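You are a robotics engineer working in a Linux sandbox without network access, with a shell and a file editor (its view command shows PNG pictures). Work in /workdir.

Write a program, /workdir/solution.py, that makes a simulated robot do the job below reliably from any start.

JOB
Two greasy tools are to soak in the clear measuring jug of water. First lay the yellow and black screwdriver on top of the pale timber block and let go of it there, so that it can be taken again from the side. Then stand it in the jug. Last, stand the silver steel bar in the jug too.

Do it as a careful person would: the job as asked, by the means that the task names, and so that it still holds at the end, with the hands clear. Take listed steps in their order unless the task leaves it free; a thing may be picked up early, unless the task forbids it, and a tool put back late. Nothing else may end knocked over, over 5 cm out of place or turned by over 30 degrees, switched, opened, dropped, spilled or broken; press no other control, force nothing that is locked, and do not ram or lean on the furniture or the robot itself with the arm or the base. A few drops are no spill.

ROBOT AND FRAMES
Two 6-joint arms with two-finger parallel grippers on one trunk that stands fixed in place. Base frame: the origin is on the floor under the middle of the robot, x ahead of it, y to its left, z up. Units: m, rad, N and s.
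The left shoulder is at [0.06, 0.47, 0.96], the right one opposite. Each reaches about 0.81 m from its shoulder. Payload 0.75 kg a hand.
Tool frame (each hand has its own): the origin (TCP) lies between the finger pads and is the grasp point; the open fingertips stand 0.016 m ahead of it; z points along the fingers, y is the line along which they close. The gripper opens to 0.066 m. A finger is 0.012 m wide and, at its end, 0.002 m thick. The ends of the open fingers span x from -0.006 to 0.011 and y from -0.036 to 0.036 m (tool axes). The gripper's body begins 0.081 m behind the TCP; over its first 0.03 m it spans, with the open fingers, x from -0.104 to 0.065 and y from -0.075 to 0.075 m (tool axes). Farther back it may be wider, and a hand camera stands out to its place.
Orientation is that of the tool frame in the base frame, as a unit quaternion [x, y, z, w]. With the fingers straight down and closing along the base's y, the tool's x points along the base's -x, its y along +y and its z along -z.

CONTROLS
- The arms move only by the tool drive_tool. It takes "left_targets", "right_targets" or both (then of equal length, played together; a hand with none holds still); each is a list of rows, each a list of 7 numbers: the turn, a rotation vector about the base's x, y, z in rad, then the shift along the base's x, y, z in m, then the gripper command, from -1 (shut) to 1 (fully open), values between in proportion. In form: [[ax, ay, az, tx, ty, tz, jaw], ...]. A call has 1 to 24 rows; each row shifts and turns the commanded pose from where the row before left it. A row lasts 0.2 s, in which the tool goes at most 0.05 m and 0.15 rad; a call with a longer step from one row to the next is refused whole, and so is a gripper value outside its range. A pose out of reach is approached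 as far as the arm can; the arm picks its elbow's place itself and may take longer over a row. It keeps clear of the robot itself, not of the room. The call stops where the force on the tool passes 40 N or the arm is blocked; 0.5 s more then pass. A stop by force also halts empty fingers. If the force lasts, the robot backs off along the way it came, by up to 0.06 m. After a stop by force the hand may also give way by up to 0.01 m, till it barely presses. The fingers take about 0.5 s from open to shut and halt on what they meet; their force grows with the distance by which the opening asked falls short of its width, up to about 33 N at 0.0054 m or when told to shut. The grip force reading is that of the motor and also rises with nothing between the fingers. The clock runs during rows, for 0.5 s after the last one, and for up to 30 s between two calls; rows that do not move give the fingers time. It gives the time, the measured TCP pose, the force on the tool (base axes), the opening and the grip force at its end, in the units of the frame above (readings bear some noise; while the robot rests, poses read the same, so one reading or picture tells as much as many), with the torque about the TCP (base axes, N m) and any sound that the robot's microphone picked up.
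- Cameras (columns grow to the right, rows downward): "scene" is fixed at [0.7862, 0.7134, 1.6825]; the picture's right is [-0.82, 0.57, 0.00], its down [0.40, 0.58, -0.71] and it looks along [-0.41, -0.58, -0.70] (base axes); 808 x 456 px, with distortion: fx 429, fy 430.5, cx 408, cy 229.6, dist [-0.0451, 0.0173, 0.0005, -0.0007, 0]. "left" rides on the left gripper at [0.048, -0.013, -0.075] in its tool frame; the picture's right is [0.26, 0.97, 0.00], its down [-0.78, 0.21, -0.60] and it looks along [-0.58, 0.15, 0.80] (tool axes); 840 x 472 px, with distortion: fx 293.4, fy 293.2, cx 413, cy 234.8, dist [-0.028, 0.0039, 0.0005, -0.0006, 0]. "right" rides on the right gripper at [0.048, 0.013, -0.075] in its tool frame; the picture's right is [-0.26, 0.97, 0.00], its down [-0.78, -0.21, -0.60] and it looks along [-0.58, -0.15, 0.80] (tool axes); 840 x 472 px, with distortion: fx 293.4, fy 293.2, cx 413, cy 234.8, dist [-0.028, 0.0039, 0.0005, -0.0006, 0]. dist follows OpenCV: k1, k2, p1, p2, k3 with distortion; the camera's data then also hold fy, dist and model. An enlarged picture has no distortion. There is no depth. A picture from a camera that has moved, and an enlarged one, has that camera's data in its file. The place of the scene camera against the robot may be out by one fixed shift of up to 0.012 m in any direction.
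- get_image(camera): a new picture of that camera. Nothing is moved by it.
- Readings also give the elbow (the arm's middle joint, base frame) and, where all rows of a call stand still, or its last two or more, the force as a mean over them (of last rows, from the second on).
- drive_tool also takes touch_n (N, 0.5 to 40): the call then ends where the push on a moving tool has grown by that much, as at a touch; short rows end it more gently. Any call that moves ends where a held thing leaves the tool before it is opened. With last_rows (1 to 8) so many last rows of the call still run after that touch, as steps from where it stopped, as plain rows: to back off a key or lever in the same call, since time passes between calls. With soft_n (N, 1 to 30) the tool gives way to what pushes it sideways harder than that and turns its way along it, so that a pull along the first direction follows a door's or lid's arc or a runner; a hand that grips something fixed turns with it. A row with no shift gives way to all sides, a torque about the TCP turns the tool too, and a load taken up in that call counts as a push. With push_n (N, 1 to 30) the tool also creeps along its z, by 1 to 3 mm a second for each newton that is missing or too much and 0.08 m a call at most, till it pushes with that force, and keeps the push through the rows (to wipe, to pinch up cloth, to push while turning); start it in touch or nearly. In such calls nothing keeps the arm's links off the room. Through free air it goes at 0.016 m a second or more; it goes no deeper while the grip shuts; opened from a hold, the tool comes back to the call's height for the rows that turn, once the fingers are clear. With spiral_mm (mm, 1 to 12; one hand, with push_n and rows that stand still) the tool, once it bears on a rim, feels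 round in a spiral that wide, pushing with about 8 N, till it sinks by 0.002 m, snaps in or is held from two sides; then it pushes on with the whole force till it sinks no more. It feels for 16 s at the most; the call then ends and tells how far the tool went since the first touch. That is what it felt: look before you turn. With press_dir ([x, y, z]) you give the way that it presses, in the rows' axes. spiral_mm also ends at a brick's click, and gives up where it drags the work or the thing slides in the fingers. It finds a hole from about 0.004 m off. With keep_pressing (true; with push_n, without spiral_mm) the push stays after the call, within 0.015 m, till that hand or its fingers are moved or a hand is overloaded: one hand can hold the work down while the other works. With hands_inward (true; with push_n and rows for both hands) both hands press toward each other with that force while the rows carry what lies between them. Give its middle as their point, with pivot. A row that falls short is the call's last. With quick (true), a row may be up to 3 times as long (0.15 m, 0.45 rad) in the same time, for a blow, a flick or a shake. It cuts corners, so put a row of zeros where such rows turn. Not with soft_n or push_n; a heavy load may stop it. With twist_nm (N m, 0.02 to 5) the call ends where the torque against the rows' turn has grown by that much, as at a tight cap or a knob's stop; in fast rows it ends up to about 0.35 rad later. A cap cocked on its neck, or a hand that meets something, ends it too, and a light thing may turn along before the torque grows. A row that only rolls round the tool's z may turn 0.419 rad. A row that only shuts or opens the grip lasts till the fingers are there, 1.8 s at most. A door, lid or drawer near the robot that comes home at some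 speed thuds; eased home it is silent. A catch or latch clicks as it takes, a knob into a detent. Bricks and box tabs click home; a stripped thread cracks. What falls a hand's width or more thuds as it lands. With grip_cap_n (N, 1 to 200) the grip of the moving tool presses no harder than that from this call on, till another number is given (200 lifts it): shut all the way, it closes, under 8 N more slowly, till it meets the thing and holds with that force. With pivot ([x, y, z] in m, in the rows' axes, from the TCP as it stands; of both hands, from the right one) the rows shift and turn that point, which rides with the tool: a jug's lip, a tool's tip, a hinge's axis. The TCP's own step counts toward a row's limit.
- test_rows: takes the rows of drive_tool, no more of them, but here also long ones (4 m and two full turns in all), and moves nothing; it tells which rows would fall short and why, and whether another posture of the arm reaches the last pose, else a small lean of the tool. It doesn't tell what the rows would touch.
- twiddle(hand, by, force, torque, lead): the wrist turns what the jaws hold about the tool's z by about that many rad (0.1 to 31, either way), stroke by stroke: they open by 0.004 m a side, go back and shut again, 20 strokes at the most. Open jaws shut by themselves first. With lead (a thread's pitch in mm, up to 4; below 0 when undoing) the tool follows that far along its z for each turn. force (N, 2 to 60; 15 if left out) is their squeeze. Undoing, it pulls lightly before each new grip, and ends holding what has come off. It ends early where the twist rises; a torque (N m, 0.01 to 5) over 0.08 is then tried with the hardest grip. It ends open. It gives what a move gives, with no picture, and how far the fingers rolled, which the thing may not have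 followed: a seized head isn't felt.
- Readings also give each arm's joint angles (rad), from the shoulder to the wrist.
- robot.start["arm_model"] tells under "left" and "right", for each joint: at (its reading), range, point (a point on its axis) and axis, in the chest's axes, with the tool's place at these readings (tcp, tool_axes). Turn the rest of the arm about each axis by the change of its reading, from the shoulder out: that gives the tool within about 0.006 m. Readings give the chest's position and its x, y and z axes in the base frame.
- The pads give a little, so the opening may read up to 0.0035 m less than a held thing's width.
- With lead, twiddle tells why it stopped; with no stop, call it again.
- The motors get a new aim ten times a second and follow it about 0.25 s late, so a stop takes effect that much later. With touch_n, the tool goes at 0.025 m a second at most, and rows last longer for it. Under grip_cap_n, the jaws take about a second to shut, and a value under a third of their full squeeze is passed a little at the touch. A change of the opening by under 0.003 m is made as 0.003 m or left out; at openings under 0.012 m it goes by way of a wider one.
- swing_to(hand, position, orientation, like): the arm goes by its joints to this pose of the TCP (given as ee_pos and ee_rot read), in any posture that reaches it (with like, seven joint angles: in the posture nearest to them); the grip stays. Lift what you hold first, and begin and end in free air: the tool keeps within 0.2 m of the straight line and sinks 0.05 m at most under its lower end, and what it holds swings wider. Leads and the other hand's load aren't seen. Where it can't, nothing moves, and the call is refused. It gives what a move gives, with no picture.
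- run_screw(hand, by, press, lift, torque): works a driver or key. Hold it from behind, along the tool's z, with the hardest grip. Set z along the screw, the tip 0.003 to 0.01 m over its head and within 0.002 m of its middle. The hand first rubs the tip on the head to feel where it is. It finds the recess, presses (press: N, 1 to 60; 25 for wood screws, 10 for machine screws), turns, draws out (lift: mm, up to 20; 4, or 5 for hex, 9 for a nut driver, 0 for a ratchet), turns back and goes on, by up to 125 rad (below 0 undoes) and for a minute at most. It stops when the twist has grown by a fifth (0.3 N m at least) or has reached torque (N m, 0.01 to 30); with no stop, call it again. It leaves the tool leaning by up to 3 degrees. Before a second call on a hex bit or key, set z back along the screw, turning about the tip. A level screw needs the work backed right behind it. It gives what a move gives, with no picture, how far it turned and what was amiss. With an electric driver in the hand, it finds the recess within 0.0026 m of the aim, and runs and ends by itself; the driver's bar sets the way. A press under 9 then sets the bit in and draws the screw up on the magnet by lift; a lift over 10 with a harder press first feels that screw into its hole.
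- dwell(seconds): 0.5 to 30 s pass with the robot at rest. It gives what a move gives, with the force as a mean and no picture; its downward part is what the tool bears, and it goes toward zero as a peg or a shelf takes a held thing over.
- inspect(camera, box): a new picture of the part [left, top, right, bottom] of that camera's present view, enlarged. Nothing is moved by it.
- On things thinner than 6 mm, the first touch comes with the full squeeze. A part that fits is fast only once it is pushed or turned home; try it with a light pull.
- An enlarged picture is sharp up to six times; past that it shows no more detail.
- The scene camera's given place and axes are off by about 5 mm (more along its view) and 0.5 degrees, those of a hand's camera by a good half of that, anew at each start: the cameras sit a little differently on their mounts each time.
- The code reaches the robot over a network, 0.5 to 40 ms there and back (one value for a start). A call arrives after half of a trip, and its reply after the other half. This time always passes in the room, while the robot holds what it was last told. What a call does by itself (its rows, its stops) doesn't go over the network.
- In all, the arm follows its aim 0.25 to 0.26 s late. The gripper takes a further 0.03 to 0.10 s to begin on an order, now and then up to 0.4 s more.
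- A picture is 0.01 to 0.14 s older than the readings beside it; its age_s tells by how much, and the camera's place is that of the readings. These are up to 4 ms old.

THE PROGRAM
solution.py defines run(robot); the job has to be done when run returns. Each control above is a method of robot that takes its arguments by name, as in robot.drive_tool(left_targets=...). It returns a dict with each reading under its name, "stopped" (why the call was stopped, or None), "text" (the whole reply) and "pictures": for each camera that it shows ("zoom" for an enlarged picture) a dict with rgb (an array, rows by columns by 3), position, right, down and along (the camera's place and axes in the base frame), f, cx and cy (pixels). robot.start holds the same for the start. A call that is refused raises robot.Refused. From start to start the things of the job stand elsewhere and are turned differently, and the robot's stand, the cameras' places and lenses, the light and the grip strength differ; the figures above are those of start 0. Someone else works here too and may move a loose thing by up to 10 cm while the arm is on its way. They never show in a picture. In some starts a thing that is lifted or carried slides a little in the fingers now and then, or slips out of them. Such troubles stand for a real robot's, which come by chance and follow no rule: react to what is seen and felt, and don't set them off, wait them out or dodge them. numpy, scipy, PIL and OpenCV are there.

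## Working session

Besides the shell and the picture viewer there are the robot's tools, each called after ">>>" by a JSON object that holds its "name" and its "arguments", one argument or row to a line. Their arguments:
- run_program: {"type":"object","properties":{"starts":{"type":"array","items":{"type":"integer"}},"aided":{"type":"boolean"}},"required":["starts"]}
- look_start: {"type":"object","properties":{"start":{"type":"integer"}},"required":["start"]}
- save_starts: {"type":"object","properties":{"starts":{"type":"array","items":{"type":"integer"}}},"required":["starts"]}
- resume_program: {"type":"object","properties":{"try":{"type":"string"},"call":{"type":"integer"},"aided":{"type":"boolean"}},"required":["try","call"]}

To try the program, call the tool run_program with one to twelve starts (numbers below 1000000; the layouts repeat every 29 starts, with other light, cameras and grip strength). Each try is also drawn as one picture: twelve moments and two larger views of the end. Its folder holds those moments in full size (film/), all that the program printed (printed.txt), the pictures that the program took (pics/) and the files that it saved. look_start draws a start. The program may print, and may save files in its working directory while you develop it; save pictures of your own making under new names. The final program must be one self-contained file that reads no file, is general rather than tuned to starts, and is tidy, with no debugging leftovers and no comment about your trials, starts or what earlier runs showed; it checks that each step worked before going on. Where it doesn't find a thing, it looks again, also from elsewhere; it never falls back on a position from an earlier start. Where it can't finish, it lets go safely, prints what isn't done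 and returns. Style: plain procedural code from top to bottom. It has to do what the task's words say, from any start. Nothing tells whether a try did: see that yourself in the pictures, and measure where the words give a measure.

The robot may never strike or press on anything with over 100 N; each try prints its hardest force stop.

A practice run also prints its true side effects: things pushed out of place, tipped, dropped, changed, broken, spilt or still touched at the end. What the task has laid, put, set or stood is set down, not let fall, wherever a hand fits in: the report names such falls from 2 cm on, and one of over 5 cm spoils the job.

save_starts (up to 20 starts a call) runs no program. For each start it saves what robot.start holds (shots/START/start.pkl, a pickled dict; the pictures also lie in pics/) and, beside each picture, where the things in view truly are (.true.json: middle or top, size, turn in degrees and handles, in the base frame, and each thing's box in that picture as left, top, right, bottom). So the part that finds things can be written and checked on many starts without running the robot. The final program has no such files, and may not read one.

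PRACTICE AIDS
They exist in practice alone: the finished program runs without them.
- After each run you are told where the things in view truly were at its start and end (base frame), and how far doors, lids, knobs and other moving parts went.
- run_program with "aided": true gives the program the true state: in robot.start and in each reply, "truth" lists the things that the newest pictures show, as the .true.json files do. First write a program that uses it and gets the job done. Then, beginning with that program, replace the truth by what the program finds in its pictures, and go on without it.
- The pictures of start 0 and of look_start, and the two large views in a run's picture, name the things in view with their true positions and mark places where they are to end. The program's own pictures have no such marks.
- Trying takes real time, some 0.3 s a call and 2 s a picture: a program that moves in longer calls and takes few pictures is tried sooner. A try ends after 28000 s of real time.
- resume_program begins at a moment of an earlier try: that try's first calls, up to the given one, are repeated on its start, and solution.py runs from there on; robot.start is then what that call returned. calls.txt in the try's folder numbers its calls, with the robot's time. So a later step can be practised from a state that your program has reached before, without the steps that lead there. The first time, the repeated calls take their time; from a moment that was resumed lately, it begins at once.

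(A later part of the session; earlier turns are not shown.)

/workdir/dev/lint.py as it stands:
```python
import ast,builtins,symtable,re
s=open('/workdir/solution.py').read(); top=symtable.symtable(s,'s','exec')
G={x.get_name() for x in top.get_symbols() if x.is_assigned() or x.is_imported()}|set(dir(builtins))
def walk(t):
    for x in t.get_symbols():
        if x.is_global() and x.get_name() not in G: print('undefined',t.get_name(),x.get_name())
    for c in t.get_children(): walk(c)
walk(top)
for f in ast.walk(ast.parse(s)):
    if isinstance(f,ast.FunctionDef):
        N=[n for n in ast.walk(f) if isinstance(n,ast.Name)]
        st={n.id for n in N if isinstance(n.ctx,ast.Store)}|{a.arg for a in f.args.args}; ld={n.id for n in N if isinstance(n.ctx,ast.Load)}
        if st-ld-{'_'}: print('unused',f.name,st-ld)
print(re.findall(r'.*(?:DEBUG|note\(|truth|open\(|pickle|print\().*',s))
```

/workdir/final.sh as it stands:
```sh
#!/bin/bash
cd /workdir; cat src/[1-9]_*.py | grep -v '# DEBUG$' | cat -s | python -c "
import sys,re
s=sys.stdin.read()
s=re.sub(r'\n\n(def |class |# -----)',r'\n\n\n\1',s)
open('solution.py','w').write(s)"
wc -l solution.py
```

```bash
cd /workdir && ./final.sh && python dev/lint.py && wc -l solution.py && md5sum solution.py && sed -n 1,140p solution.py
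```

```text
1762 solution.py
['            print("Not done: %s (%s)." % (", ".join(left[0] for left in steps[k:]), trouble))', '        print("Not done: clearing the hands (%s)." % trouble)']
1762 solution.py
e4100600cb6a4d9690a2d8c2794e51ca  solution.py
"""Lay the screwdriver on the timber block, take it again from the side and stand it in
the jug, then stand the steel bar in the jug.

Hands and cameras are first calibrated on the block. Each thing is found by fitting a
model of its shape to pictures, and each move is planned clear of all that was found.
"""
from itertools import zip_longest
from types import SimpleNamespace

import cv2
import numpy as np
from scipy.optimize import least_squares
from scipy.spatial.transform import Rotation


# ---------------------------------------------------------------- the robot

HANDS = ("left", "right")
OTHER = {"left": "right", "right": "left"}
UPPER_ARM, FOREARM, WRIST_TO_TCP, ELBOW_CRANK = 0.3059, 0.3, 0.1997, 0.196
# Joint ranges that are used: short of the stops, the straight elbow and the straight wrist.
JOINT_LOW = np.array([-1.9, -1.2, 0.52, -2.9, 0.25, -2.92])
JOINT_HIGH = np.array([1.9, 1.18, 2.75, 2.9, 2.1, 2.92])
FULL_OPENING = 0.066
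PIXEL = 0.0009
# Cross-sections of a finger in the tool frame: z, x from, x to, inner and outer y beyond the pad.
FINGER = np.array([[0.016, -0.004, 0.008, 0.0, 0.002],
                   [-0.036, -0.020, 0.024, 0.005, 0.025],
                   [-0.050, -0.028, 0.031, 0.007, 0.028],
                   [-0.060, -0.027, 0.030, 0.008, 0.029],
                   [-0.078, -0.019, 0.024, 0.008, 0.029]])
PAD = np.array([0.002, 0.0, 0.0])
FINGERTIPS = np.array([[0.0084, -0.0333, 0.016], [0.0084, 0.0333, 0.016]])
# Balls (x, y, z, radius) that cover the rest of a hand: rail, cameras, motor and wrist.
HAND_BALLS = np.array(
    [[x, y, -0.091, 0.017] for x in (-0.009, 0.012) for y in np.linspace(-0.062, 0.062, 7)]
    + [[x, y, z, 0.018] for x, z in ((-0.100, -0.120), (-0.075, -0.130)) for y in (-0.014, 0.014)]
    + [[0.052, -0.012, -0.084, 0.015], [0.052, 0.012, -0.084, 0.015], [-0.05, 0, -0.132, 0.018],
       [-0.005, 0, -0.122, 0.042], [0, 0, -0.165, 0.045], [0, 0, -0.2, 0.045]])


# ---------------------------------------------------------------- the things

UP = np.array([0.0, 0.0, 1.0])
TABLE = 0.86
BLOCK_TOP, BLOCK_BEVEL = TABLE + 0.12, 0.00025
BLOCK_BOX = np.array([[-0.13, -0.06, TABLE], [0.13, 0.06, BLOCK_TOP]])
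JUG_FLOOR, JUG_WATER, JUG_RIM = TABLE + 0.004, TABLE + 0.095, TABLE + 0.145
JUG_RADII, JUG_SPOUT = (0.0505, 0.0585), 0.011
JUG_HANDLE_BOX = np.array([[0.058, -0.012, TABLE + 0.015], [0.104, 0.012, TABLE + 0.135]])
# The workplace, about the middle button of the control panel.
FURNITURE_BOXES = np.array([[[-0.040, -0.130, TABLE], [0.137, 0.115, TABLE + 0.062]],
                            [[-0.015, -0.120, TABLE], [0.130, 0.100, TABLE + 0.088]],
                            [[0.070, -0.120, TABLE], [0.125, -0.070, TABLE + 0.105]],
                            [[0.020, 0.110, TABLE], [1.0, 0.345, TABLE + 0.065]],
                            [[-0.040, 0.345, TABLE], [0.6, 0.900, TABLE + 0.055]],
                            [[0.230, -0.380, TABLE], [0.6, 0.0, TABLE + 0.075]],
                            [[0.330, -0.530, TABLE], [0.5, -0.380, TABLE + 0.290]]])
TABLE_AREA = np.array([[-0.332, -0.53], [0.30, 0.80]])
# The panel's coloured parts: x, y, height, and their tints.
PANEL_MARKS = np.array([[0.0, -0.042, 0.074, -0.6, -0.8], [0.0, 0.042, 0.074, 1.0, 0.0], [0.0, 0.084, 0.074, -0.9, 0.4],
                        [0.006, -0.094, 0.078, 1.0, 0.0], [0.098, -0.094, 0.098, 1.0, 0.0],
                        [-0.014, -0.072, 0.063, 0.15, 1.0], [-0.014, -0.116, 0.063, 0.15, 1.0],
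                        [0.038, -0.072, 0.063, 0.15, 1.0], [0.038, -0.116, 0.063, 0.15, 1.0]])

# The tools are measured from their middles along their axes.
#   profile, rods     the radius along the tool, and rods (from, to, radius) that cover it
#   height            of its axis as it lies
#   coarsest          the largest pixel at which it is looked for
#   least_in_jug      the score from which it counts as seen in the jug
#   widths, gap       the openings that the fingers may read on it, and their opening as they go round it
#   grips, slants     where it may be gripped, and the fingers' angles to it for a grip from the side
#   marks             its looks: what is to be seen, with which weight, from where to where, how far to either side
TOOLS = {
    "screwdriver": SimpleNamespace(
        profile=([-0.102, -0.097, -0.088, -0.05, -0.025, -0.003, 0.002, 0.102],
                 [0.008, 0.0135, 0.0165, 0.0165, 0.013, 0.0125, 0.0032, 0.0032]),
        rods=[(-0.088, -0.012, 0.017), (0.0, 0.1, 0.004)], height=0.015, coarsest=0.003, least_in_jug=0.42,
        widths=(0.02, 0.038), gap=0.05,
        middle_grips=(-0.038, -0.05, -0.065), end_grips=(-0.07,), slants=(35, 45, 55),
        marks=[("yellow", 0.3, -0.018, -0.003, (0.003, 0.009)), ("yellow", 0.2, -0.100, -0.091, (0.004, 0.009)),
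               ("yellow", -0.3, -0.080, -0.030, (0.004, 0.011)), ("yellow", -0.2, -0.02, 0.0, (0.016, 0.02)),
               ("yellow", -0.1, -0.114, -0.106, (0.003, 0.008)), ("dark", 0.15, -0.080, -0.030, (0.004, 0.011)),
               ("lengthwise", 0.1, -0.088, -0.045, (0.0165,)), ("lengthwise", 0.25, 0.012, 0.096, (0.0025,)),
               ("lengthwise", -0.15, -0.14, -0.112, (0.0025,))]),
    "bar": SimpleNamespace(
        profile=([-0.075, -0.05, -0.042, 0.075], [0.009, 0.009, 0.006, 0.006]),
        rods=[(-0.069, -0.05, 0.009), (-0.05, 0.071, 0.006)], height=0.008, coarsest=0.0014, least_in_jug=0.33,
        widths=(0.007, 0.022), gap=0.034,
        middle_grips=(-0.008, -0.028, 0.012), end_grips=(-0.061,), slants=(50, 42, 58),
        marks=[("lengthwise", 0.35, -0.04, 0.06, (0.002, 0.0055)), ("lengthwise", 0.1, -0.07, -0.052, (0.009,)),
               ("lengthwise", -0.1, -0.04, 0.07, (0.011, 0.015)), ("busy", 0.35, -0.04, 0.06, (0.002, 0.0055)),
               ("busy", 0.25, -0.075, -0.052, (0.004, 0.009)), ("busy", 0.25, 0.066, 0.075, (0.001, 0.004)),
               ("busy", -0.35, -0.035, 0.075, (0.0105, 0.015)), ("busy", -0.35, -0.088, -0.079, (0.002, 0.007)),
               ("busy", -0.35, 0.079, 0.088, (0.001, 0.004)), ("yellow", -0.5, -0.07, 0.07, (0.002,))]),
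}

# Plans are chosen by their cost; from this cost on they cannot be carried out.
TOO_DEAR = 40

# What is known at present.
#   robot, reading, random      the robot, its last reply, and the source of trial values for fits and plans
#   aim, way, trim, gap         for each arm: the joints' aims, last directions and corrections, and the opening asked
#   stated_shoulder, mount      the places of the shoulders and the cameras as the robot gives them
#   shoulder, offsets, fixes    the calibration of the shoulders, the joints and the cameras
#   whole, cast                 for each camera: its whole view, and its colour cast
#   block, jug, panel           their places (x, y, yaw)
#   tools, last_seen            the lies (middle, direction) of the tools that are not held, and where to look first
#   held                        for a hand that holds a tool: its name and its lie in the tool frame
#   fresh                       a lie that has just been measured
#   missed                      places at which a tool did not show before a grip, with its scores there
#   jug_views                   views of the jug before the bar is in it
W = SimpleNamespace()


class Trouble(Exception):
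    """A step did not work out."""


class NotFound(Trouble):
    """A thing did not show from any side."""


# ---------------------------------------------------------------- geometry


def unit(v):
    return v / np.maximum(np.linalg.norm(v, axis=-1, keepdims=True), 1e-9)


def length(v):
    return np.sqrt(dot(v, v))


def dot(a, b):
    return sum(a[..., k] * b[..., k] for k in range(a.shape[-1]))


def apply(R, v):
    return np.einsum("...ij,...j->...i", R, v)
```

>>> {"name": "run_program", "arguments": {
  "starts": [1000,1001,1002,1003,1004,1005,1006,1007,1008,1009,1010,1011]
}}

```text
start 1000: the program ran to its end; ended at 435 s after 200 calls; force stops 0; side effects: none; picture: runs/027_start1000/film.png
truly, at the start (base frame, m): cross screwdriver middle [0.391, 0.403, 0.875], turned -65.0 degrees; small pale timber block middle [0.355, 0.101, 0.92], turned -176.0 degrees; measuring jug middle [0.583, -0.095, 0.932], turned 29.0 degrees; extension bar middle [0.327, -0.217, 0.869], turned -153.0 degrees; counter zero button middle [0.532, 0.144, 0.929], slid to -0.0 (shut 0.0, open 0.004); line main switch middle [0.538, 0.092, 0.932], turned to 90.0 degrees (shut 0.0, open 90.0); jog button middle [0.532, 0.186, 0.929], slid to -0.0 (shut 0.0, open 0.004); conveyor stop button middle [0.532, 0.228, 0.929], slid to -0.0 (shut 0.0, open 0.004); conveyor start button middle [0.532, 0.27, 0.929], slid to -0.0 (shut 0.0, open 0.004); speed dial middle [0.617, 0.16, 0.933], turned to 50.0 degrees (shut 0.0, open 100.0); conveyor emergency stop middle [0.63, 0.092, 0.951], slid to 0.0 (shut 0.0, open 0.008)
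truly, at the end (base frame, m): cross screwdriver middle [0.561, -0.117, 0.951], turned 114.0 degrees; small pale timber block middle [0.355, 0.101, 0.92], turned -176.0 degrees; measuring jug middle [0.583, -0.095, 0.932], turned 29.0 degrees; extension bar middle [0.573, -0.104, 0.926], turned 117.0 degrees; conveyor start button middle [0.532, 0.27, 0.929], slid to -0.0 (shut 0.0, open 0.004); syringe plunger middle [0.63, 0.572, 0.876], slid to -0.0 (shut 0.0, open 0.066)
truly, parts that move: counter zero button slides from 0 (shut) to 4 (open) mm: -0 at the start, -0 to -0 on the way, -0 at the end; line main switch turns from 0 (shut) to 90 (open) degrees: 90 at the start, 90 to 90 on the way, 90 at the end; jog button slides from 0 (shut) to 4 (open) mm: -0 at the start, -0 to -0 on the way, -0 at the end; conveyor stop button slides from 0 (shut) to 4 (open) mm: -0 at the start, -0 to -0 on the way, -0 at the end; conveyor start button slides from 0 (shut) to 4 (open) mm: -0 at the start, -0 to -0 on the way, -0 at the end; speed dial turns from 0 (shut) to 100 (open) degrees: 50 at the start, 50 to 50 on the way, 50 at the end; conveyor emergency stop slides from 0 (shut) to 8 (open) mm: 0 at the start, 0 to 0 on the way, 0 at the end; syringe plunger slides from 0 (shut) to 66 (open) mm: -0 at the start, -0 to -0 on the way, -0 at the end

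start 1001: the program ran to its end; ended at 497 s after 222 calls; force stops 0; side effects: none; picture: runs/027_start1001/film.png
truly, at the start (base frame, m): cross screwdriver middle [0.271, 0.434, 0.875], turned 140.0 degrees; small pale timber block middle [0.307, 0.2, 0.92], turned 169.0 degrees; measuring jug middle [0.434, 0.007, 0.932], turned -19.0 degrees; extension bar middle [0.265, -0.118, 0.869], turned -168.0 degrees; jog button middle [0.532, 0.286, 0.929], slid to -0.0 (shut 0.0, open 0.004); conveyor stop button middle [0.532, 0.328, 0.929], slid to -0.0 (shut 0.0, open 0.004); counter zero button middle [0.532, 0.244, 0.929], slid to -0.0 (shut 0.0, open 0.004); conveyor start button middle [0.532, 0.37, 0.929], slid to -0.0 (shut 0.0, open 0.004); line main switch middle [0.538, 0.192, 0.932], turned to 90.0 degrees (shut 0.0, open 90.0); speed dial middle [0.617, 0.26, 0.933], turned to 50.0 degrees (shut 0.0, open 100.0); conveyor emergency stop middle [0.63, 0.192, 0.951], slid to 0.0 (shut 0.0, open 0.008)
truly, at the end (base frame, m): cross screwdriver middle [0.416, 0.01, 0.954], turned 50.0 degrees; small pale timber block middle [0.307, 0.2, 0.92], turned 169.0 degrees; measuring jug middle [0.434, 0.007, 0.932], turned -19.0 degrees; extension bar middle [0.425, 0.05, 0.939], turned -155.0 degrees; conveyor start button middle [0.532, 0.37, 0.929], slid to -0.0 (shut 0.0, open 0.004); conveyor stop button middle [0.532, 0.328, 0.929], slid to -0.0 (shut 0.0, open 0.004); jog button middle [0.532, 0.286, 0.929], slid to -0.0 (shut 0.0, open 0.004); counter zero button middle [0.532, 0.244, 0.929], slid to -0.0 (shut 0.0, open 0.004)
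truly, parts that move: jog button slides from 0 (shut) to 4 (open) mm: -0 at the start, -0 to -0 on the way, -0 at the end; conveyor stop button slides from 0 (shut) to 4 (open) mm: -0 at the start, -0 to -0 on the way, -0 at the end; counter zero button slides from 0 (shut) to 4 (open) mm: -0 at the start, -0 to -0 on the way, -0 at the end; conveyor start button slides from 0 (shut) to 4 (open) mm: -0 at the start, -0 to -0 on the way, -0 at the end; line main switch turns from 0 (shut) to 90 (open) degrees: 90 at the start, 90 to 90 on the way, 90 at the end; speed dial turns from 0 (shut) to 100 (open) degrees: 50 at the start, 50 to 50 on the way, 50 at the end; conveyor emergency stop slides from 0 (shut) to 8 (open) mm: 0 at the start, 0 to 0 on the way, 0 at the end; loading table right drawer slides from 0 (shut) to 340 (open) mm: 0 at the start, 0 to 0 on the way, 0 at the end

start 1002: the program ran to its end; ended at 355 s after 163 calls; force stops 0; side effects: none; picture: runs/027_start1002/film.png
truly, at the start (base frame, m): cross screwdriver middle [0.243, 0.448, 0.875], turned -98.0 degrees; small pale timber block middle [0.334, 0.088, 0.92], turned -103.0 degrees; measuring jug middle [0.538, -0.027, 0.932], turned -53.0 degrees; extension bar middle [0.36, -0.272, 0.869], turned -67.0 degrees; jog button middle [0.532, 0.186, 0.929], slid to -0.0 (shut 0.0, open 0.004); counter zero button middle [0.532, 0.144, 0.929], slid to -0.0 (shut 0.0, open 0.004); conveyor stop button middle [0.532, 0.228, 0.929], slid to -0.0 (shut 0.0, open 0.004); conveyor start button middle [0.532, 0.27, 0.929], slid to -0.0 (shut 0.0, open 0.004); line main switch middle [0.538, 0.092, 0.932], turned to 90.0 degrees (shut 0.0, open 90.0); speed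 dial middle [0.617, 0.16, 0.933], turned to 50.0 degrees (shut 0.0, open 100.0); conveyor emergency stop middle [0.63, 0.092, 0.951], slid to 0.0 (shut 0.0, open 0.008)
truly, at the end (base frame, m): cross screwdriver middle [0.526, -0.017, 0.954], turned 64.0 degrees; small pale timber block middle [0.334, 0.088, 0.92], turned -103.0 degrees; measuring jug middle [0.538, -0.027, 0.932], turned -53.0 degrees; extension bar middle [0.496, -0.016, 0.937], turned 66.0 degrees; conveyor start button middle [0.532, 0.27, 0.929], slid to -0.0 (shut 0.0, open 0.004)
truly, parts that move: jog button slides from 0 (shut) to 4 (open) mm: -0 at the start, -0 to -0 on the way, -0 at the end; counter zero button slides from 0 (shut) to 4 (open) mm: -0 at the start, -0 to -0 on the way, -0 at the end; conveyor stop button slides from 0 (shut) to 4 (open) mm: -0 at the start, -0 to -0 on the way, -0 at the end; conveyor start button slides from 0 (shut) to 4 (open) mm: -0 at the start, -0 to -0 on the way, -0 at the end; line main switch turns from 0 (shut) to 90 (open) degrees: 90 at the start, 90 to 90 on the way, 90 at the end; speed dial turns from 0 (shut) to 100 (open) degrees: 50 at the start, 50 to 50 on the way, 50 at the end; conveyor emergency stop slides from 0 (shut) to 8 (open) mm: 0 at the start, 0 to 0 on the way, 0 at the end; syringe plunger slides from 0 (shut) to 66 (open) mm: -0 at the start, -0 to -0 on the way, -0 at the end

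start 1003: the program ran to its end; ended at 337 s after 153 calls; force stops 2, the hardest at 40 N; side effects: none; picture: runs/027_start1003/film.png
truly, at the start (base frame, m): cross screwdriver middle [0.433, 0.217, 0.875], turned -43.0 degrees; small pale timber block middle [0.356, -0.028, 0.92], turned -73.0 degrees; measuring jug middle [0.656, -0.117, 0.932], turned 52.0 degrees; extension bar middle [0.392, -0.293, 0.869], turned 12.0 degrees; conveyor start button middle [0.582, 0.27, 0.929], slid to -0.0 (shut 0.0, open 0.004)
truly, at the end (base frame, m): cross screwdriver middle [0.642, -0.138, 0.95], turned 48.0 degrees; small pale timber block middle [0.356, -0.028, 0.92], turned -73.0 degrees; measuring jug middle [0.656, -0.117, 0.932], turned 52.0 degrees; extension bar middle [0.652, -0.113, 0.93], turned -35.0 degrees
truly, parts that move: conveyor start button slides from 0 (shut) to 4 (open) mm: -0 at the start, -0 to -0 on the way, -0 at the end; conveyor stop button slides from 0 (shut) to 4 (open) mm: -0 at the start, -0 to -0 on the way, -0 at the end; jog button slides from 0 (shut) to 4 (open) mm: -0 at the start, -0 to -0 on the way, -0 at the end; counter zero button slides from 0 (shut) to 4 (open) mm: -0 at the start, -0 to -0 on the way, -0 at the end; line main switch turns from 0 (shut) to 90 (open) degrees: 90 at the start, 90 to 90 on the way, 90 at the end; speed dial turns from 0 (shut) to 100 (open) degrees: 50 at the start, 50 to 50 on the way, 50 at the end; conveyor emergency stop slides from 0 (shut) to 8 (open) mm: 0 at the start, 0 to 0 on the way, 0 at the end; loading table right drawer slides from 0 (shut) to 340 (open) mm: 0 at the start, 0 to 0 on the way, 0 at the end

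start 1004: the program ran to its end; ended at 345 s after 149 calls; force stops 0; side effects: none; picture: runs/027_start1004/film.png
truly, at the start (base frame, m): cross screwdriver middle [0.484, 0.278, 0.875], turned 155.0 degrees; small pale timber block middle [0.439, 0.005, 0.92], turned 2.0 degrees; measuring jug middle [0.688, -0.129, 0.932], turned 125.0 degrees; extension bar middle [0.477, -0.288, 0.869], turned 14.0 degrees
truly, at the end (base frame, m): cross screwdriver middle [0.678, -0.148, 0.952], turned -39.0 degrees; small pale timber block middle [0.439, 0.005, 0.92], turned 2.0 degrees; measuring jug middle [0.688, -0.129, 0.932], turned 125.0 degrees; extension bar middle [0.7, -0.16, 0.929], turned 27.0 degrees
truly, parts that move: conveyor start button slides from 0 (shut) to 4 (open) mm: -0 at the start, -0 to -0 on the way, -0 at the end; conveyor stop button slides from 0 (shut) to 4 (open) mm: -0 at the start, -0 to -0 on the way, -0 at the end; jog button slides from 0 (shut) to 4 (open) mm: -0 at the start, -0 to -0 on the way, -0 at the end; counter zero button slides from 0 (shut) to 4 (open) mm: -0 at the start, -0 to -0 on the way, -0 at the end; line main switch turns from 0 (shut) to 90 (open) degrees: 90 at the start, 90 to 90 on the way, 90 at the end; speed dial turns from 0 (shut) to 100 (open) degrees: 50 at the start, 50 to 50 on the way, 50 at the end; conveyor emergency stop slides from 0 (shut) to 8 (open) mm: 0 at the start, 0 to 0 on the way, 0 at the end; loading table right drawer slides from 0 (shut) to 340 (open) mm: 0 at the start, 0 to 0 on the way, 0 at the end

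start 1005: the program ran to its end; ended at 499 s after 218 calls; force stops 0; side effects: none; picture: runs/027_start1005/film.png
truly, at the start (base frame, m): cross screwdriver middle [0.46, 0.407, 0.875], turned 98.0 degrees; small pale timber block middle [0.321, 0.047, 0.92], turned -95.0 degrees; measuring jug middle [0.619, -0.084, 0.932], turned -11.0 degrees; extension bar middle [0.388, -0.181, 0.869], turned -164.0 degrees; line main switch middle [0.538, 0.142, 0.932], turned to 90.0 degrees (shut 0.0, open 90.0); counter zero button middle [0.532, 0.194, 0.929], slid to -0.0 (shut 0.0, open 0.004); jog button middle [0.532, 0.236, 0.929], slid to -0.0 (shut 0.0, open 0.004); conveyor stop button middle [0.532, 0.278, 0.929], slid to -0.0 (shut 0.0, open 0.004); conveyor start button middle [0.532, 0.32, 0.929], slid to -0.0 (shut 0.0, open 0.004); conveyor emergency stop middle [0.63, 0.142, 0.951], slid to 0.0 (shut 0.0, open 0.008)
truly, at the end (base frame, m): cross screwdriver middle [0.608, -0.093, 0.95], turned 73.0 degrees; small pale timber block middle [0.321, 0.047, 0.92], turned -95.0 degrees; measuring jug middle [0.619, -0.084, 0.932], turned -11.0 degrees; extension bar middle [0.612, -0.067, 0.93], turned 166.0 degrees; conveyor start button middle [0.532, 0.32, 0.929], slid to -0.0 (shut 0.0, open 0.004); conveyor stop button middle [0.532, 0.278, 0.929], slid to -0.0 (shut 0.0, open 0.004); jog button middle [0.532, 0.236, 0.929], slid to -0.0 (shut 0.0, open 0.004)
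truly, parts that move: line main switch turns from 0 (shut) to 90 (open) degrees: 90 at the start, 90 to 90 on the way, 90 at the end; counter zero button slides from 0 (shut) to 4 (open) mm: -0 at the start, -0 to -0 on the way, -0 at the end; jog button slides from 0 (shut) to 4 (open) mm: -0 at the start, -0 to -0 on the way, -0 at the end; conveyor stop button slides from 0 (shut) to 4 (open) mm: -0 at the start, -0 to -0 on the way, -0 at the end; conveyor start button slides from 0 (shut) to 4 (open) mm: -0 at the start, -0 to -0 on the way, -0 at the end; conveyor emergency stop slides from 0 (shut) to 8 (open) mm: 0 at the start, 0 to 0 on the way, 0 at the end; speed dial turns from 0 (shut) to 100 (open) degrees: 50 at the start, 50 to 50 on the way, 50 at the end; loading table right drawer slides from 0 (shut) to 340 (open) mm: 0 at the start, 0 to 0 on the way, 0 at the end

start 1006: the program ran to its end; ended at 354 s after 155 calls; force stops 0; side effects: none; picture: runs/027_start1006/film.png
truly, at the start (base frame, m): cross screwdriver middle [0.337, 0.388, 0.875], turned 28.0 degrees; small pale timber block middle [0.395, 0.063, 0.92], turned 175.0 degrees; measuring jug middle [0.535, -0.129, 0.932], turned 136.0 degrees; extension bar middle [0.28, -0.275, 0.869], turned -101.0 degrees; conveyor start button middle [0.582, 0.27, 0.929], slid to -0.0 (shut 0.0, open 0.004); conveyor stop button middle [0.582, 0.228, 0.929], slid to -0.0 (shut 0.0, open 0.004)
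truly, at the end (base frame, m): cross screwdriver middle [0.548, -0.148, 0.951], turned 93.0 degrees; small pale timber block middle [0.395, 0.063, 0.92], turned 175.0 degrees; measuring jug middle [0.536, -0.129, 0.932], turned 136.0 degrees; extension bar middle [0.571, -0.15, 0.935], turned 106.0 degrees
truly, parts that move: conveyor start button slides from 0 (shut) to 4 (open) mm: -0 at the start, -0 to -0 on the way, -0 at the end; conveyor stop button slides from 0 (shut) to 4 (open) mm: -0 at the start, -0 to -0 on the way, -0 at the end; jog button slides from 0 (shut) to 4 (open) mm: -0 at the start, -0 to -0 on the way, -0 at the end; counter zero button slides from 0 (shut) to 4 (open) mm: -0 at the start, -0 to -0 on the way, -0 at the end; line main switch turns from 0 (shut) to 90 (open) degrees: 90 at the start, 90 to 90 on the way, 90 at the end; speed dial turns from 0 (shut) to 100 (open) degrees: 50 at the start, 50 to 50 on the way, 50 at the end; conveyor emergency stop slides from 0 (shut) to 8 (open) mm: 0 at the start, 0 to 0 on the way, 0 at the end; loading table right drawer slides from 0 (shut) to 340 (open) mm: 0 at the start, 0 to 0 on the way, 0 at the end

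start 1007: the program ran to its end; ended at 385 s after 176 calls; force stops 0; side effects: none; picture: runs/027_start1007/film.png
truly, at the start (base frame, m): cross screwdriver middle [0.321, 0.347, 0.875], turned 175.0 degrees; small pale timber block middle [0.318, 0.072, 0.92], turned 88.0 degrees; measuring jug middle [0.596, -0.178, 0.932], turned -33.0 degrees; extension bar middle [0.27, -0.285, 0.869], turned -47.0 degrees; conveyor start button middle [0.532, 0.27, 0.929], slid to -0.0 (shut 0.0, open 0.004); conveyor stop button middle [0.532, 0.228, 0.929], slid to -0.0 (shut 0.0, open 0.004); jog button middle [0.532, 0.186, 0.929], slid to -0.0 (shut 0.0, open 0.004); syringe plunger middle [0.63, 0.572, 0.876], slid to -0.0 (shut 0.0, open 0.066)
truly, at the end (base frame, m): cross screwdriver middle [0.577, -0.164, 0.954], turned 23.0 degrees; small pale timber block middle [0.318, 0.072, 0.92], turned 89.0 degrees; measuring jug middle [0.596, -0.178, 0.932], turned -33.0 degrees; extension bar middle [0.609, -0.175, 0.939], turned 170.0 degrees; conveyor start button middle [0.532, 0.27, 0.929], slid to -0.0 (shut 0.0, open 0.004); conveyor stop button middle [0.532, 0.228, 0.929], slid to -0.0 (shut 0.0, open 0.004)
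truly, parts that move: conveyor start button slides from 0 (shut) to 4 (open) mm: -0 at the start, -0 to -0 on the way, -0 at the end; conveyor stop button slides from 0 (shut) to 4 (open) mm: -0 at the start, -0 to -0 on the way, -0 at the end; jog button slides from 0 (shut) to 4 (open) mm: -0 at the start, -0 to -0 on the way, -0 at the end; syringe plunger slides from 0 (shut) to 66 (open) mm: -0 at the start, -0 to -0 on the way, -0 at the end; counter zero button slides from 0 (shut) to 4 (open) mm: -0 at the start, -0 to -0 on the way, -0 at the end; line main switch turns from 0 (shut) to 90 (open) degrees: 90 at the start, 90 to 90 on the way, 90 at the end; speed dial turns from 0 (shut) to 100 (open) degrees: 50 at the start, 50 to 50 on the way, 50 at the end; conveyor emergency stop slides from 0 (shut) to 8 (open) mm: 0 at the start, 0 to 0 on the way, 0 at the end

start 1008: the program ran to its end; ended at 320 s after 146 calls; force stops 0; side effects: none; picture: runs/027_start1008/film.png
truly, at the start (base frame, m): cross screwdriver middle [0.414, 0.396, 0.875], turned 79.0 degrees; small pale timber block middle [0.346, 0.089, 0.92], turned 72.0 degrees; measuring jug middle [0.569, -0.042, 0.932], turned -18.0 degrees; extension bar middle [0.297, -0.241, 0.869], turned -122.0 degrees; counter zero button middle [0.532, 0.194, 0.929], slid to -0.0 (shut 0.0, open 0.004); jog button middle [0.532, 0.236, 0.929], slid to -0.0 (shut 0.0, open 0.004); line main switch middle [0.538, 0.142, 0.932], turned to 90.0 degrees (shut 0.0, open 90.0); conveyor stop button middle [0.532, 0.278, 0.929], slid to -0.0 (shut 0.0, open 0.004); conveyor start button middle [0.532, 0.32, 0.929], slid to -0.0 (shut 0.0, open 0.004); speed dial middle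 [0.617, 0.21, 0.933], turned to 50.0 degrees (shut 0.0, open 100.0); conveyor emergency stop middle [0.63, 0.142, 0.951], slid to 0.0 (shut 0.0, open 0.008)
truly, at the end (base frame, m): cross screwdriver middle [0.56, -0.047, 0.954], turned 48.0 degrees; small pale timber block middle [0.346, 0.089, 0.92], turned 73.0 degrees; measuring jug middle [0.569, -0.042, 0.932], turned -18.0 degrees; extension bar middle [0.565, -0.024, 0.93], turned 151.0 degrees; conveyor start button middle [0.532, 0.32, 0.929], slid to -0.0 (shut 0.0, open 0.004); conveyor stop button middle [0.532, 0.278, 0.929], slid to -0.0 (shut 0.0, open 0.004); jog button middle [0.532, 0.236, 0.929], slid to -0.0 (shut 0.0, open 0.004)
truly, parts that move: counter zero button slides from 0 (shut) to 4 (open) mm: -0 at the start, -0 to -0 on the way, -0 at the end; jog button slides from 0 (shut) to 4 (open) mm: -0 at the start, -0 to -0 on the way, -0 at the end; line main switch turns from 0 (shut) to 90 (open) degrees: 90 at the start, 90 to 90 on the way, 90 at the end; conveyor stop button slides from 0 (shut) to 4 (open) mm: -0 at the start, -0 to -0 on the way, -0 at the end; conveyor start button slides from 0 (shut) to 4 (open) mm: -0 at the start, -0 to -0 on the way, -0 at the end; speed dial turns from 0 (shut) to 100 (open) degrees: 50 at the start, 50 to 50 on the way, 50 at the end; conveyor emergency stop slides from 0 (shut) to 8 (open) mm: 0 at the start, 0 to 0 on the way, 0 at the end; loading table right drawer slides from 0 (shut) to 340 (open) mm: 0 at the start, 0 to 0 on the way, 0 at the end

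start 1009: the program ran to its end; ended at 418 s after 187 calls; force stops 0; side effects: none; picture: runs/027_start1009/film.png
truly, at the start (base frame, m): cross screwdriver middle [0.302, 0.414, 0.875], turned -146.0 degrees; small pale timber block middle [0.302, -0.03, 0.92], turned 96.0 degrees; measuring jug middle [0.58, -0.052, 0.932], turned -69.0 degrees; extension bar middle [0.302, -0.204, 0.869], turned 12.0 degrees; counter zero button middle [0.532, 0.144, 0.929], slid to -0.0 (shut 0.0, open 0.004); jog button middle [0.532, 0.186, 0.929], slid to -0.0 (shut 0.0, open 0.004); conveyor stop button middle [0.532, 0.228, 0.929], slid to -0.0 (shut 0.0, open 0.004); line main switch middle [0.538, 0.092, 0.932], turned to 90.0 degrees (shut 0.0, open 90.0); conveyor start button middle [0.532, 0.27, 0.929], slid to -0.0 (shut 0.0, open 0.004); speed dial middle [0.617, 0.16, 0.933], turned to 50.0 degrees (shut 0.0, open 100.0); conveyor emergency stop middle [0.63, 0.092, 0.951], slid to 0.0 (shut 0.0, open 0.008)
truly, at the end (base frame, m): cross screwdriver middle [0.556, -0.025, 0.96], turned -52.0 degrees; small pale timber block middle [0.302, -0.03, 0.92], turned 96.0 degrees; measuring jug middle [0.58, -0.052, 0.932], turned -69.0 degrees; extension bar middle [0.594, -0.057, 0.937], turned 110.0 degrees; conveyor start button middle [0.532, 0.27, 0.929], slid to -0.0 (shut 0.0, open 0.004); syringe plunger middle [0.63, 0.572, 0.876], slid to -0.0 (shut 0.0, open 0.066); syringe plunger middle [0.633, 0.603, 0.876], slid to -0.0 (shut 0.0, open 0.066); conveyor stop button middle [0.532, 0.228, 0.929], slid to -0.0 (shut 0.0, open 0.004); syringe middle [0.651, 0.571, 0.875], turned -98.0 degrees; syringe plunger middle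 [0.636, 0.631, 0.876], slid to -0.0 (shut 0.0, open 0.066); syringe middle [0.654, 0.603, 0.875], turned 97.0 degrees
truly, parts that move: counter zero button slides from 0 (shut) to 4 (open) mm: -0 at the start, -0 to -0 on the way, -0 at the end; jog button slides from 0 (shut) to 4 (open) mm: -0 at the start, -0 to -0 on the way, -0 at the end; conveyor stop button slides from 0 (shut) to 4 (open) mm: -0 at the start, -0 to -0 on the way, -0 at the end; line main switch turns from 0 (shut) to 90 (open) degrees: 90 at the start, 90 to 90 on the way, 90 at the end; conveyor start button slides from 0 (shut) to 4 (open) mm: -0 at the start, -0 to -0 on the way, -0 at the end; speed dial turns from 0 (shut) to 100 (open) degrees: 50 at the start, 50 to 50 on the way, 50 at the end; conveyor emergency stop slides from 0 (shut) to 8 (open) mm: 0 at the start, 0 to 0 on the way, 0 at the end; syringe plunger slides from 0 (shut) to 66 (open) mm: -0 at the start, -0 to -0 on the way, -0 at the end

start 1010: the program ran to its end; ended at 340 s after 147 calls; force stops 0; side effects: none; picture: runs/027_start1010/film.png
truly, at the start (base frame, m): cross screwdriver middle [0.381, 0.33, 0.875], turned -5.0 degrees; small pale timber block middle [0.343, 0.135, 0.92], turned 101.0 degrees; measuring jug middle [0.589, -0.036, 0.932], turned -156.0 degrees; extension bar middle [0.465, -0.256, 0.869], turned 4.0 degrees; line main switch middle [0.538, 0.142, 0.932], turned to 90.0 degrees (shut 0.0, open 90.0); counter zero button middle [0.532, 0.194, 0.929], slid to -0.0 (shut 0.0, open 0.004); jog button middle [0.532, 0.236, 0.929], slid to -0.0 (shut 0.0, open 0.004); conveyor stop button middle [0.532, 0.278, 0.929], slid to -0.0 (shut 0.0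, open 0.004); conveyor start button middle [0.532, 0.32, 0.929], slid to -0.0 (shut 0.0, open 0.004); conveyor emergency stop middle [0.63, 0.142, 0.951], slid to 0.0 (shut 0.0, open 0.008)
truly, at the end (base frame, m): cross screwdriver middle [0.592, -0.045, 0.951], turned 113.0 degrees; small pale timber block middle [0.343, 0.135, 0.92], turned 101.0 degrees; measuring jug middle [0.589, -0.036, 0.932], turned -156.0 degrees; extension bar middle [0.6, -0.001, 0.938], turned -68.0 degrees; conveyor start button middle [0.532, 0.32, 0.929], slid to -0.0 (shut 0.0, open 0.004); conveyor stop button middle [0.532, 0.278, 0.929], slid to -0.0 (shut 0.0, open 0.004); jog button middle [0.532, 0.236, 0.929], slid to -0.0 (shut 0.0, open 0.004)
truly, parts that move: line main switch turns from 0 (shut) to 90 (open) degrees: 90 at the start, 90 to 90 on the way, 90 at the end; counter zero button slides from 0 (shut) to 4 (open) mm: -0 at the start, -0 to -0 on the way, -0 at the end; jog button slides from 0 (shut) to 4 (open) mm: -0 at the start, -0 to -0 on the way, -0 at the end; conveyor stop button slides from 0 (shut) to 4 (open) mm: -0 at the start, -0 to -0 on the way, -0 at the end; conveyor start button slides from 0 (shut) to 4 (open) mm: -0 at the start, -0 to -0 on the way, -0 at the end; conveyor emergency stop slides from 0 (shut) to 8 (open) mm: 0 at the start, 0 to 0 on the way, 0 at the end; speed dial turns from 0 (shut) to 100 (open) degrees: 50 at the start, 50 to 50 on the way, 50 at the end; loading table right drawer slides from 0 (shut) to 340 (open) mm: 0 at the start, 0 to 0 on the way, 0 at the end

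start 1011: the program ran to its end; ended at 511 s after 251 calls; force stops 0; side effects: none; picture: runs/027_start1011/film.png
truly, at the start (base frame, m): cross screwdriver middle [0.418, 0.389, 0.875], turned 48.0 degrees; small pale timber block middle [0.358, 0.105, 0.92], turned -124.0 degrees; measuring jug middle [0.602, -0.009, 0.932], turned 67.0 degrees; extension bar middle [0.4, -0.251, 0.869], turned -158.0 degrees; counter zero button middle [0.582, 0.194, 0.929], slid to -0.0 (shut 0.0, open 0.004); jog button middle [0.582, 0.236, 0.929], slid to -0.0 (shut 0.0, open 0.004); line main switch middle [0.588, 0.142, 0.932], turned to 90.0 degrees (shut 0.0, open 90.0); conveyor stop button middle [0.582, 0.278, 0.929], slid to -0.0 (shut 0.0, open 0.004); conveyor start button middle [0.582, 0.32, 0.929], slid to -0.0 (shut 0.0, open 0.004)
truly, at the end (base frame, m): cross screwdriver middle [0.603, -0.03, 0.95], turned 152.0 degrees; small pale timber block middle [0.358, 0.105, 0.92], turned -124.0 degrees; measuring jug middle [0.602, -0.009, 0.932], turned 67.0 degrees; extension bar middle [0.587, 0.002, 0.939], turned -117.0 degrees; conveyor start button middle [0.582, 0.32, 0.929], slid to -0.0 (shut 0.0, open 0.004); conveyor stop button middle [0.582, 0.278, 0.929], slid to -0.0 (shut 0.0, open 0.004)
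truly, parts that move: counter zero button slides from 0 (shut) to 4 (open) mm: -0 at the start, -0 to -0 on the way, -0 at the end; jog button slides from 0 (shut) to 4 (open) mm: -0 at the start, -0 to -0 on the way, -0 at the end; line main switch turns from 0 (shut) to 90 (open) degrees: 90 at the start, 90 to 90 on the way, 90 at the end; conveyor stop button slides from 0 (shut) to 4 (open) mm: -0 at the start, -0 to -0 on the way, -0 at the end; conveyor start button slides from 0 (shut) to 4 (open) mm: -0 at the start, -0 to -0 on the way, -0 at the end; speed dial turns from 0 (shut) to 100 (open) degrees: 50 at the start, 50 to 50 on the way, 50 at the end; loading table right drawer slides from 0 (shut) to 340 (open) mm: 0 at the start, 0 to 0 on the way, 0 at the end; conveyor emergency stop slides from 0 (shut) to 8 (open) mm: 0 at the start, 0 to 0 on the way, 0 at the end
```

```bash
cd /workdir && for d in runs/027_*; do echo "$d: $(cat $d/printed.txt | head -3)"; done; grep -n -i "force\|stop" runs/027_start1003/calls.txt | head; sed -n 1,10p runs/027_start1003/calls.txt | cut -c1-250; ls runs/027_start1003
```

```text
runs/027_start1000: 
runs/027_start1001: 
runs/027_start1002: 
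runs/027_start1003: 
runs/027_start1004: 
runs/027_start1005: 
runs/027_start1006: 
runs/027_start1007: 
runs/027_start1008: 
runs/027_start1009: 
runs/027_start1010: 
runs/027_start1011: 
1 1.0 s swing_to
2 2.5 s drive_tool
3 3.2 s swing_to
4 6.8 s drive_tool
5 6.8 s get_image
6 7.2 s inspect
7 12.8 s drive_tool
8 16.3 s drive_tool
9 16.3 s get_image
10 19.6 s drive_tool
calls.txt
film
film.png
pics
printed.txt
solution.py
```

View /workdir/runs/027_start1003/film.png

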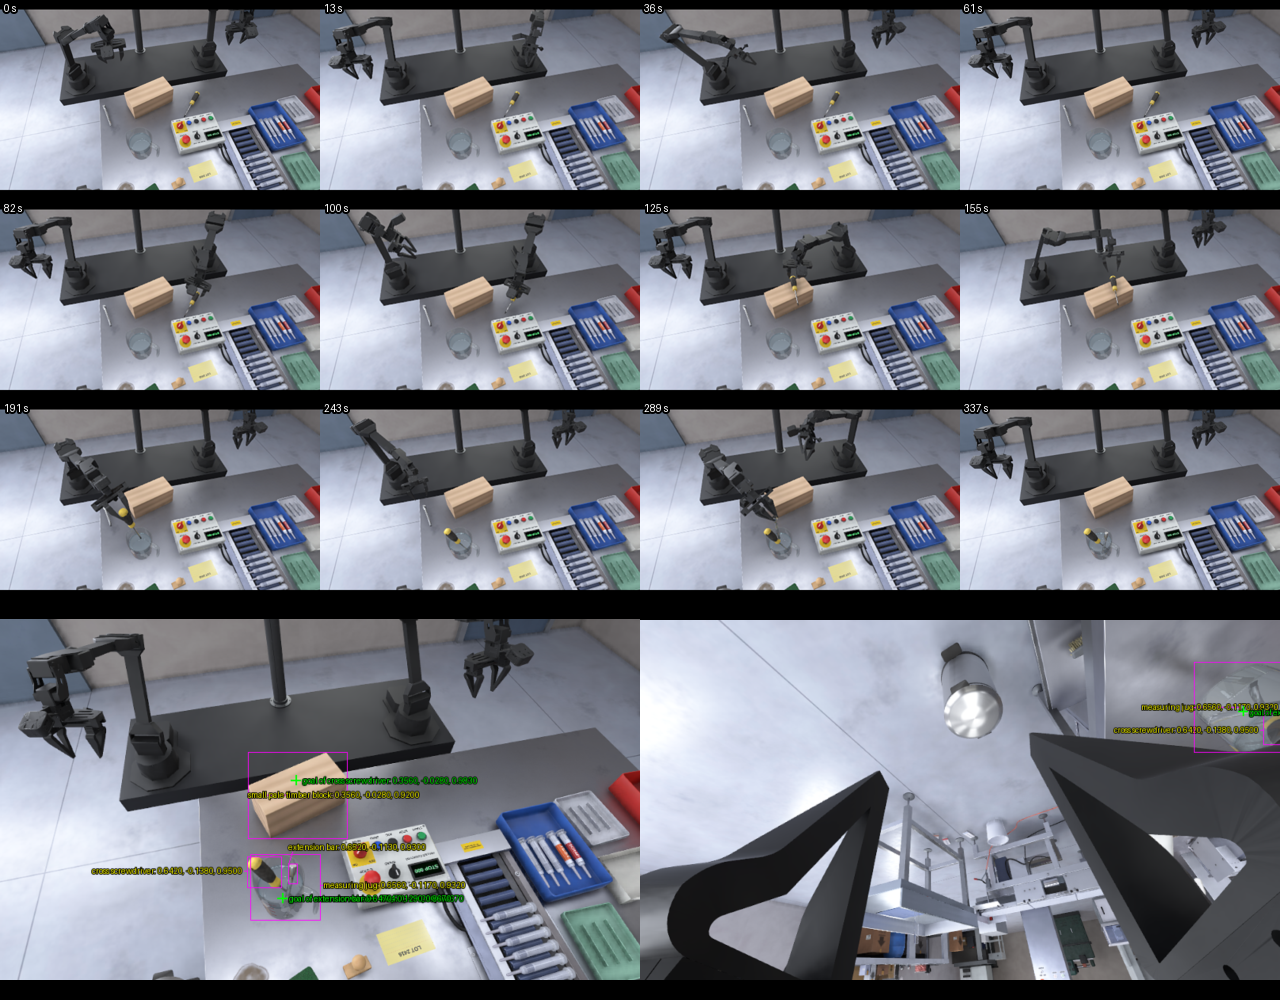

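```bash
cd /workdir && cp solution.py keep/final_027.py && cp -r src keep/src_027 && cat build.sh && cat dev/debug.py && ls src && cat runs/027_start1003/calls.txt | awk '{printf "%s:%s:%s ", $1,$2,substr($4,1,5)}'
```

```text
#!/bin/bash
cd /workdir; cat src/[1-9]_*.py dev/debug.py > solution.py; python -m pyflakes solution.py 2>/dev/null; python -c "import ast;ast.parse(open('/workdir/solution.py').read())"; wc -l solution.py


import pickle, copy, time
np.set_printoptions(suppress=True, precision=3, linewidth=220)
_F = []; _N = [0]; _T0 = time.time(); _TRUTH = {}; _SHIFT = [np.zeros(3)]
def note(*a):
    if not _F: _F.append(open("notes.txt", "w"))
    print("%6.1f" % getattr(W, "reading", {}).get("clock", 0), *a, file=_F[0], flush=True)
def keep(view, reply=None):
    _N[0] += 1
    view.number = _N[0]
    view.truth = (reply or {}).get("truth"); view.tag = getattr(W, "tag", "")
    for t in view.truth or []: _TRUTH[t["name"]] = t
    state = {k: v for k, v in W.__dict__.items() if k not in ("robot", "whole", "random", "views", "errors", "jug_views")}
    slim = SimpleNamespace(**{k: v for k, v in view.__dict__.items() if not (isinstance(v, np.ndarray) and v.size > 10000)})
    slim.png = cv2.imencode(".png", view.rgb)[1]
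    pickle.dump((slim, state), open("view%03d.pkl" % _N[0], "wb"))
    return view
def truth(name):
    key = {"bar": "extension bar"}.get(name, name)
    hits = [t for n, t in _TRUTH.items() if key in n]
    return hits[0] if hits else None
def report(what, name=None, lie=None, score=0):
    if what == "survey":
        note("survey block", W.block, "jug", W.jug, "panel", W.panel)
        if truth("timber") and truth("jug"):
            _SHIFT[0] = np.r_[W.block[:2] - truth("timber")["centre"][:2], 0]
            t = truth("jug")
            note("  shift", 1000 * _SHIFT[0], "jug error", 1000 * (spot(W.jug) - _SHIFT[0] - t["centre"] + .0155 * heading(np.radians(t["yaw"])))[:2], (np.degrees(W.jug[2]) - t["yaw"] + 180) % 360 - 180)
        return
    t = truth(name)
    if lie is None or not t:
        return note(what, name, "#%d score %.2f" % (_N[0], score), *(lie or ()))
    note(what, name, "#%d score %.2f" % (_N[0], score), *lie, "ERR", (1000 * (lie[0] - _SHIFT[0] - t["centre"])).round(1), "yaw %.0f" % ((np.degrees(yaw_of(lie[1])) - t["yaw"] + 180) % 360 - 180),
         {k: v for k, v in t.items() if k not in ("name", "centre", "yaw", "box", "top")})
_run = run
def run(robot):
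    _run(robot)
    import resource
    note("rss", resource.getrusage(resource.RUSAGE_SELF).ru_maxrss // 1000, "cpu", time.process_time(), "real", time.time() - _T0)
1_head.py
2_geom.py
3_motion.py
4_cam.py
5_block.py
6_spot.py
7_plan.py
8_find.py
9_flow.py
1:1.0:swing 2:2.5:drive 3:3.2:swing 4:6.8:drive 5:6.8:get_i 6:7.2:inspe 7:12.8:drive 8:16.3:drive 9:16.3:get_i 10:19.6:drive 11:19.6:get_i 12:22.9:drive 13:22.9:get_i 14:26.9:drive 15:26.9:get_i 16:31.8:drive 17:36.3:drive 18:36.4:get_i 19:39.7:drive 20:39.7:get_i 21:43.7:drive 22:43.7:get_i 23:47.0:drive 24:47.0:get_i 25:52.6:drive 26:56.1:drive 27:60.5:get_i 28:60.7:get_i 29:61.8:inspe 30:65.6:drive 31:65.6:get_i 32:69.8:drive 33:69.8:inspe 34:76.1:drive 35:78.0:drive 36:78.0:get_i 37:82.1:drive 38:83.2:drive 39:83.2:get_i 40:85.0:drive 41:85.0:get_i 42:86.7:drive 43:87.8:drive 44:89.7:drive 45:94.6:drive 46:94.6:get_i 47:94.7:inspe 48:94.8:get_i 49:100.2:drive 50:100.2:get_i 51:100.4:inspe 52:106.0:drive 53:107.9:drive 54:107.9:get_i 55:108.1:inspe 56:108.3:get_i 57:116.7:drive 58:117.4:drive 59:117.4:inspe 60:117.5:inspe 61:121.0:drive 62:122.1:drive 63:124.6:drive 64:129.3:drive 65:129.3:inspe 66:134.4:drive 67:134.4:get_i 68:147.0:drive 69:152.3:drive 70:154.2:drive 71:155.3:drive 72:155.3:get_i 73:157.0:drive 74:157.0:get_i 75:158.6:drive 76:159.7:drive 77:161.6:drive 78:162.8:drive 79:167.5:drive 80:167.6:get_i 81:167.7:inspe 82:167.9:get_i 83:174.2:drive 84:174.2:get_i 85:174.3:inspe 86:180.1:drive 87:182.3:drive 88:182.4:get_i 89:182.5:inspe 90:182.6:get_i 91:191.3:drive 92:191.3:inspe 93:191.5:inspe 94:196.9:drive 95:198.0:drive 96:201.9:drive 97:206.2:drive 98:211.0:drive 99:211.0:get_i 100:215.8:drive 101:217.1:drive 102:221.2:drive 103:221.2:get_i 104:225.5:drive 105:225.5:inspe 106:227.5:inspe 107:231.7:drive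 108:231.7:get_i 109:243.2:drive 110:244.3:drive 111:244.3:get_i 112:246.0:drive 113:246.0:get_i 114:247.9:drive 115:248.7:drive 116:249.4:swing 117:250.1:swing 118:251.2:drive 119:254.0:drive 120:259.4:drive 121:259.4:get_i 122:259.6:inspe 123:259.7:get_i 124:268.4:drive 125:268.4:get_i 126:268.6:inspe 127:274.5:drive 128:278.2:drive 129:278.2:get_i 130:278.4:inspe 131:278.5:get_i 132:289.1:drive 133:289.1:get_i 134:289.2:inspe 135:289.4:get_i 136:302.1:drive 137:302.1:inspe 138:302.3:inspe 139:307.5:drive 140:308.6:drive 141:310.1:drive 142:310.8:swing 143:311.6:swing 144:317.0:drive 145:317.9:drive 146:322.6:drive 147:322.6:get_i 148:327.5:drive 149:328.6:drive 150:332.7:drive 151:332.7:get_i 152:337.0:drive 153:337.0:inspe 
```

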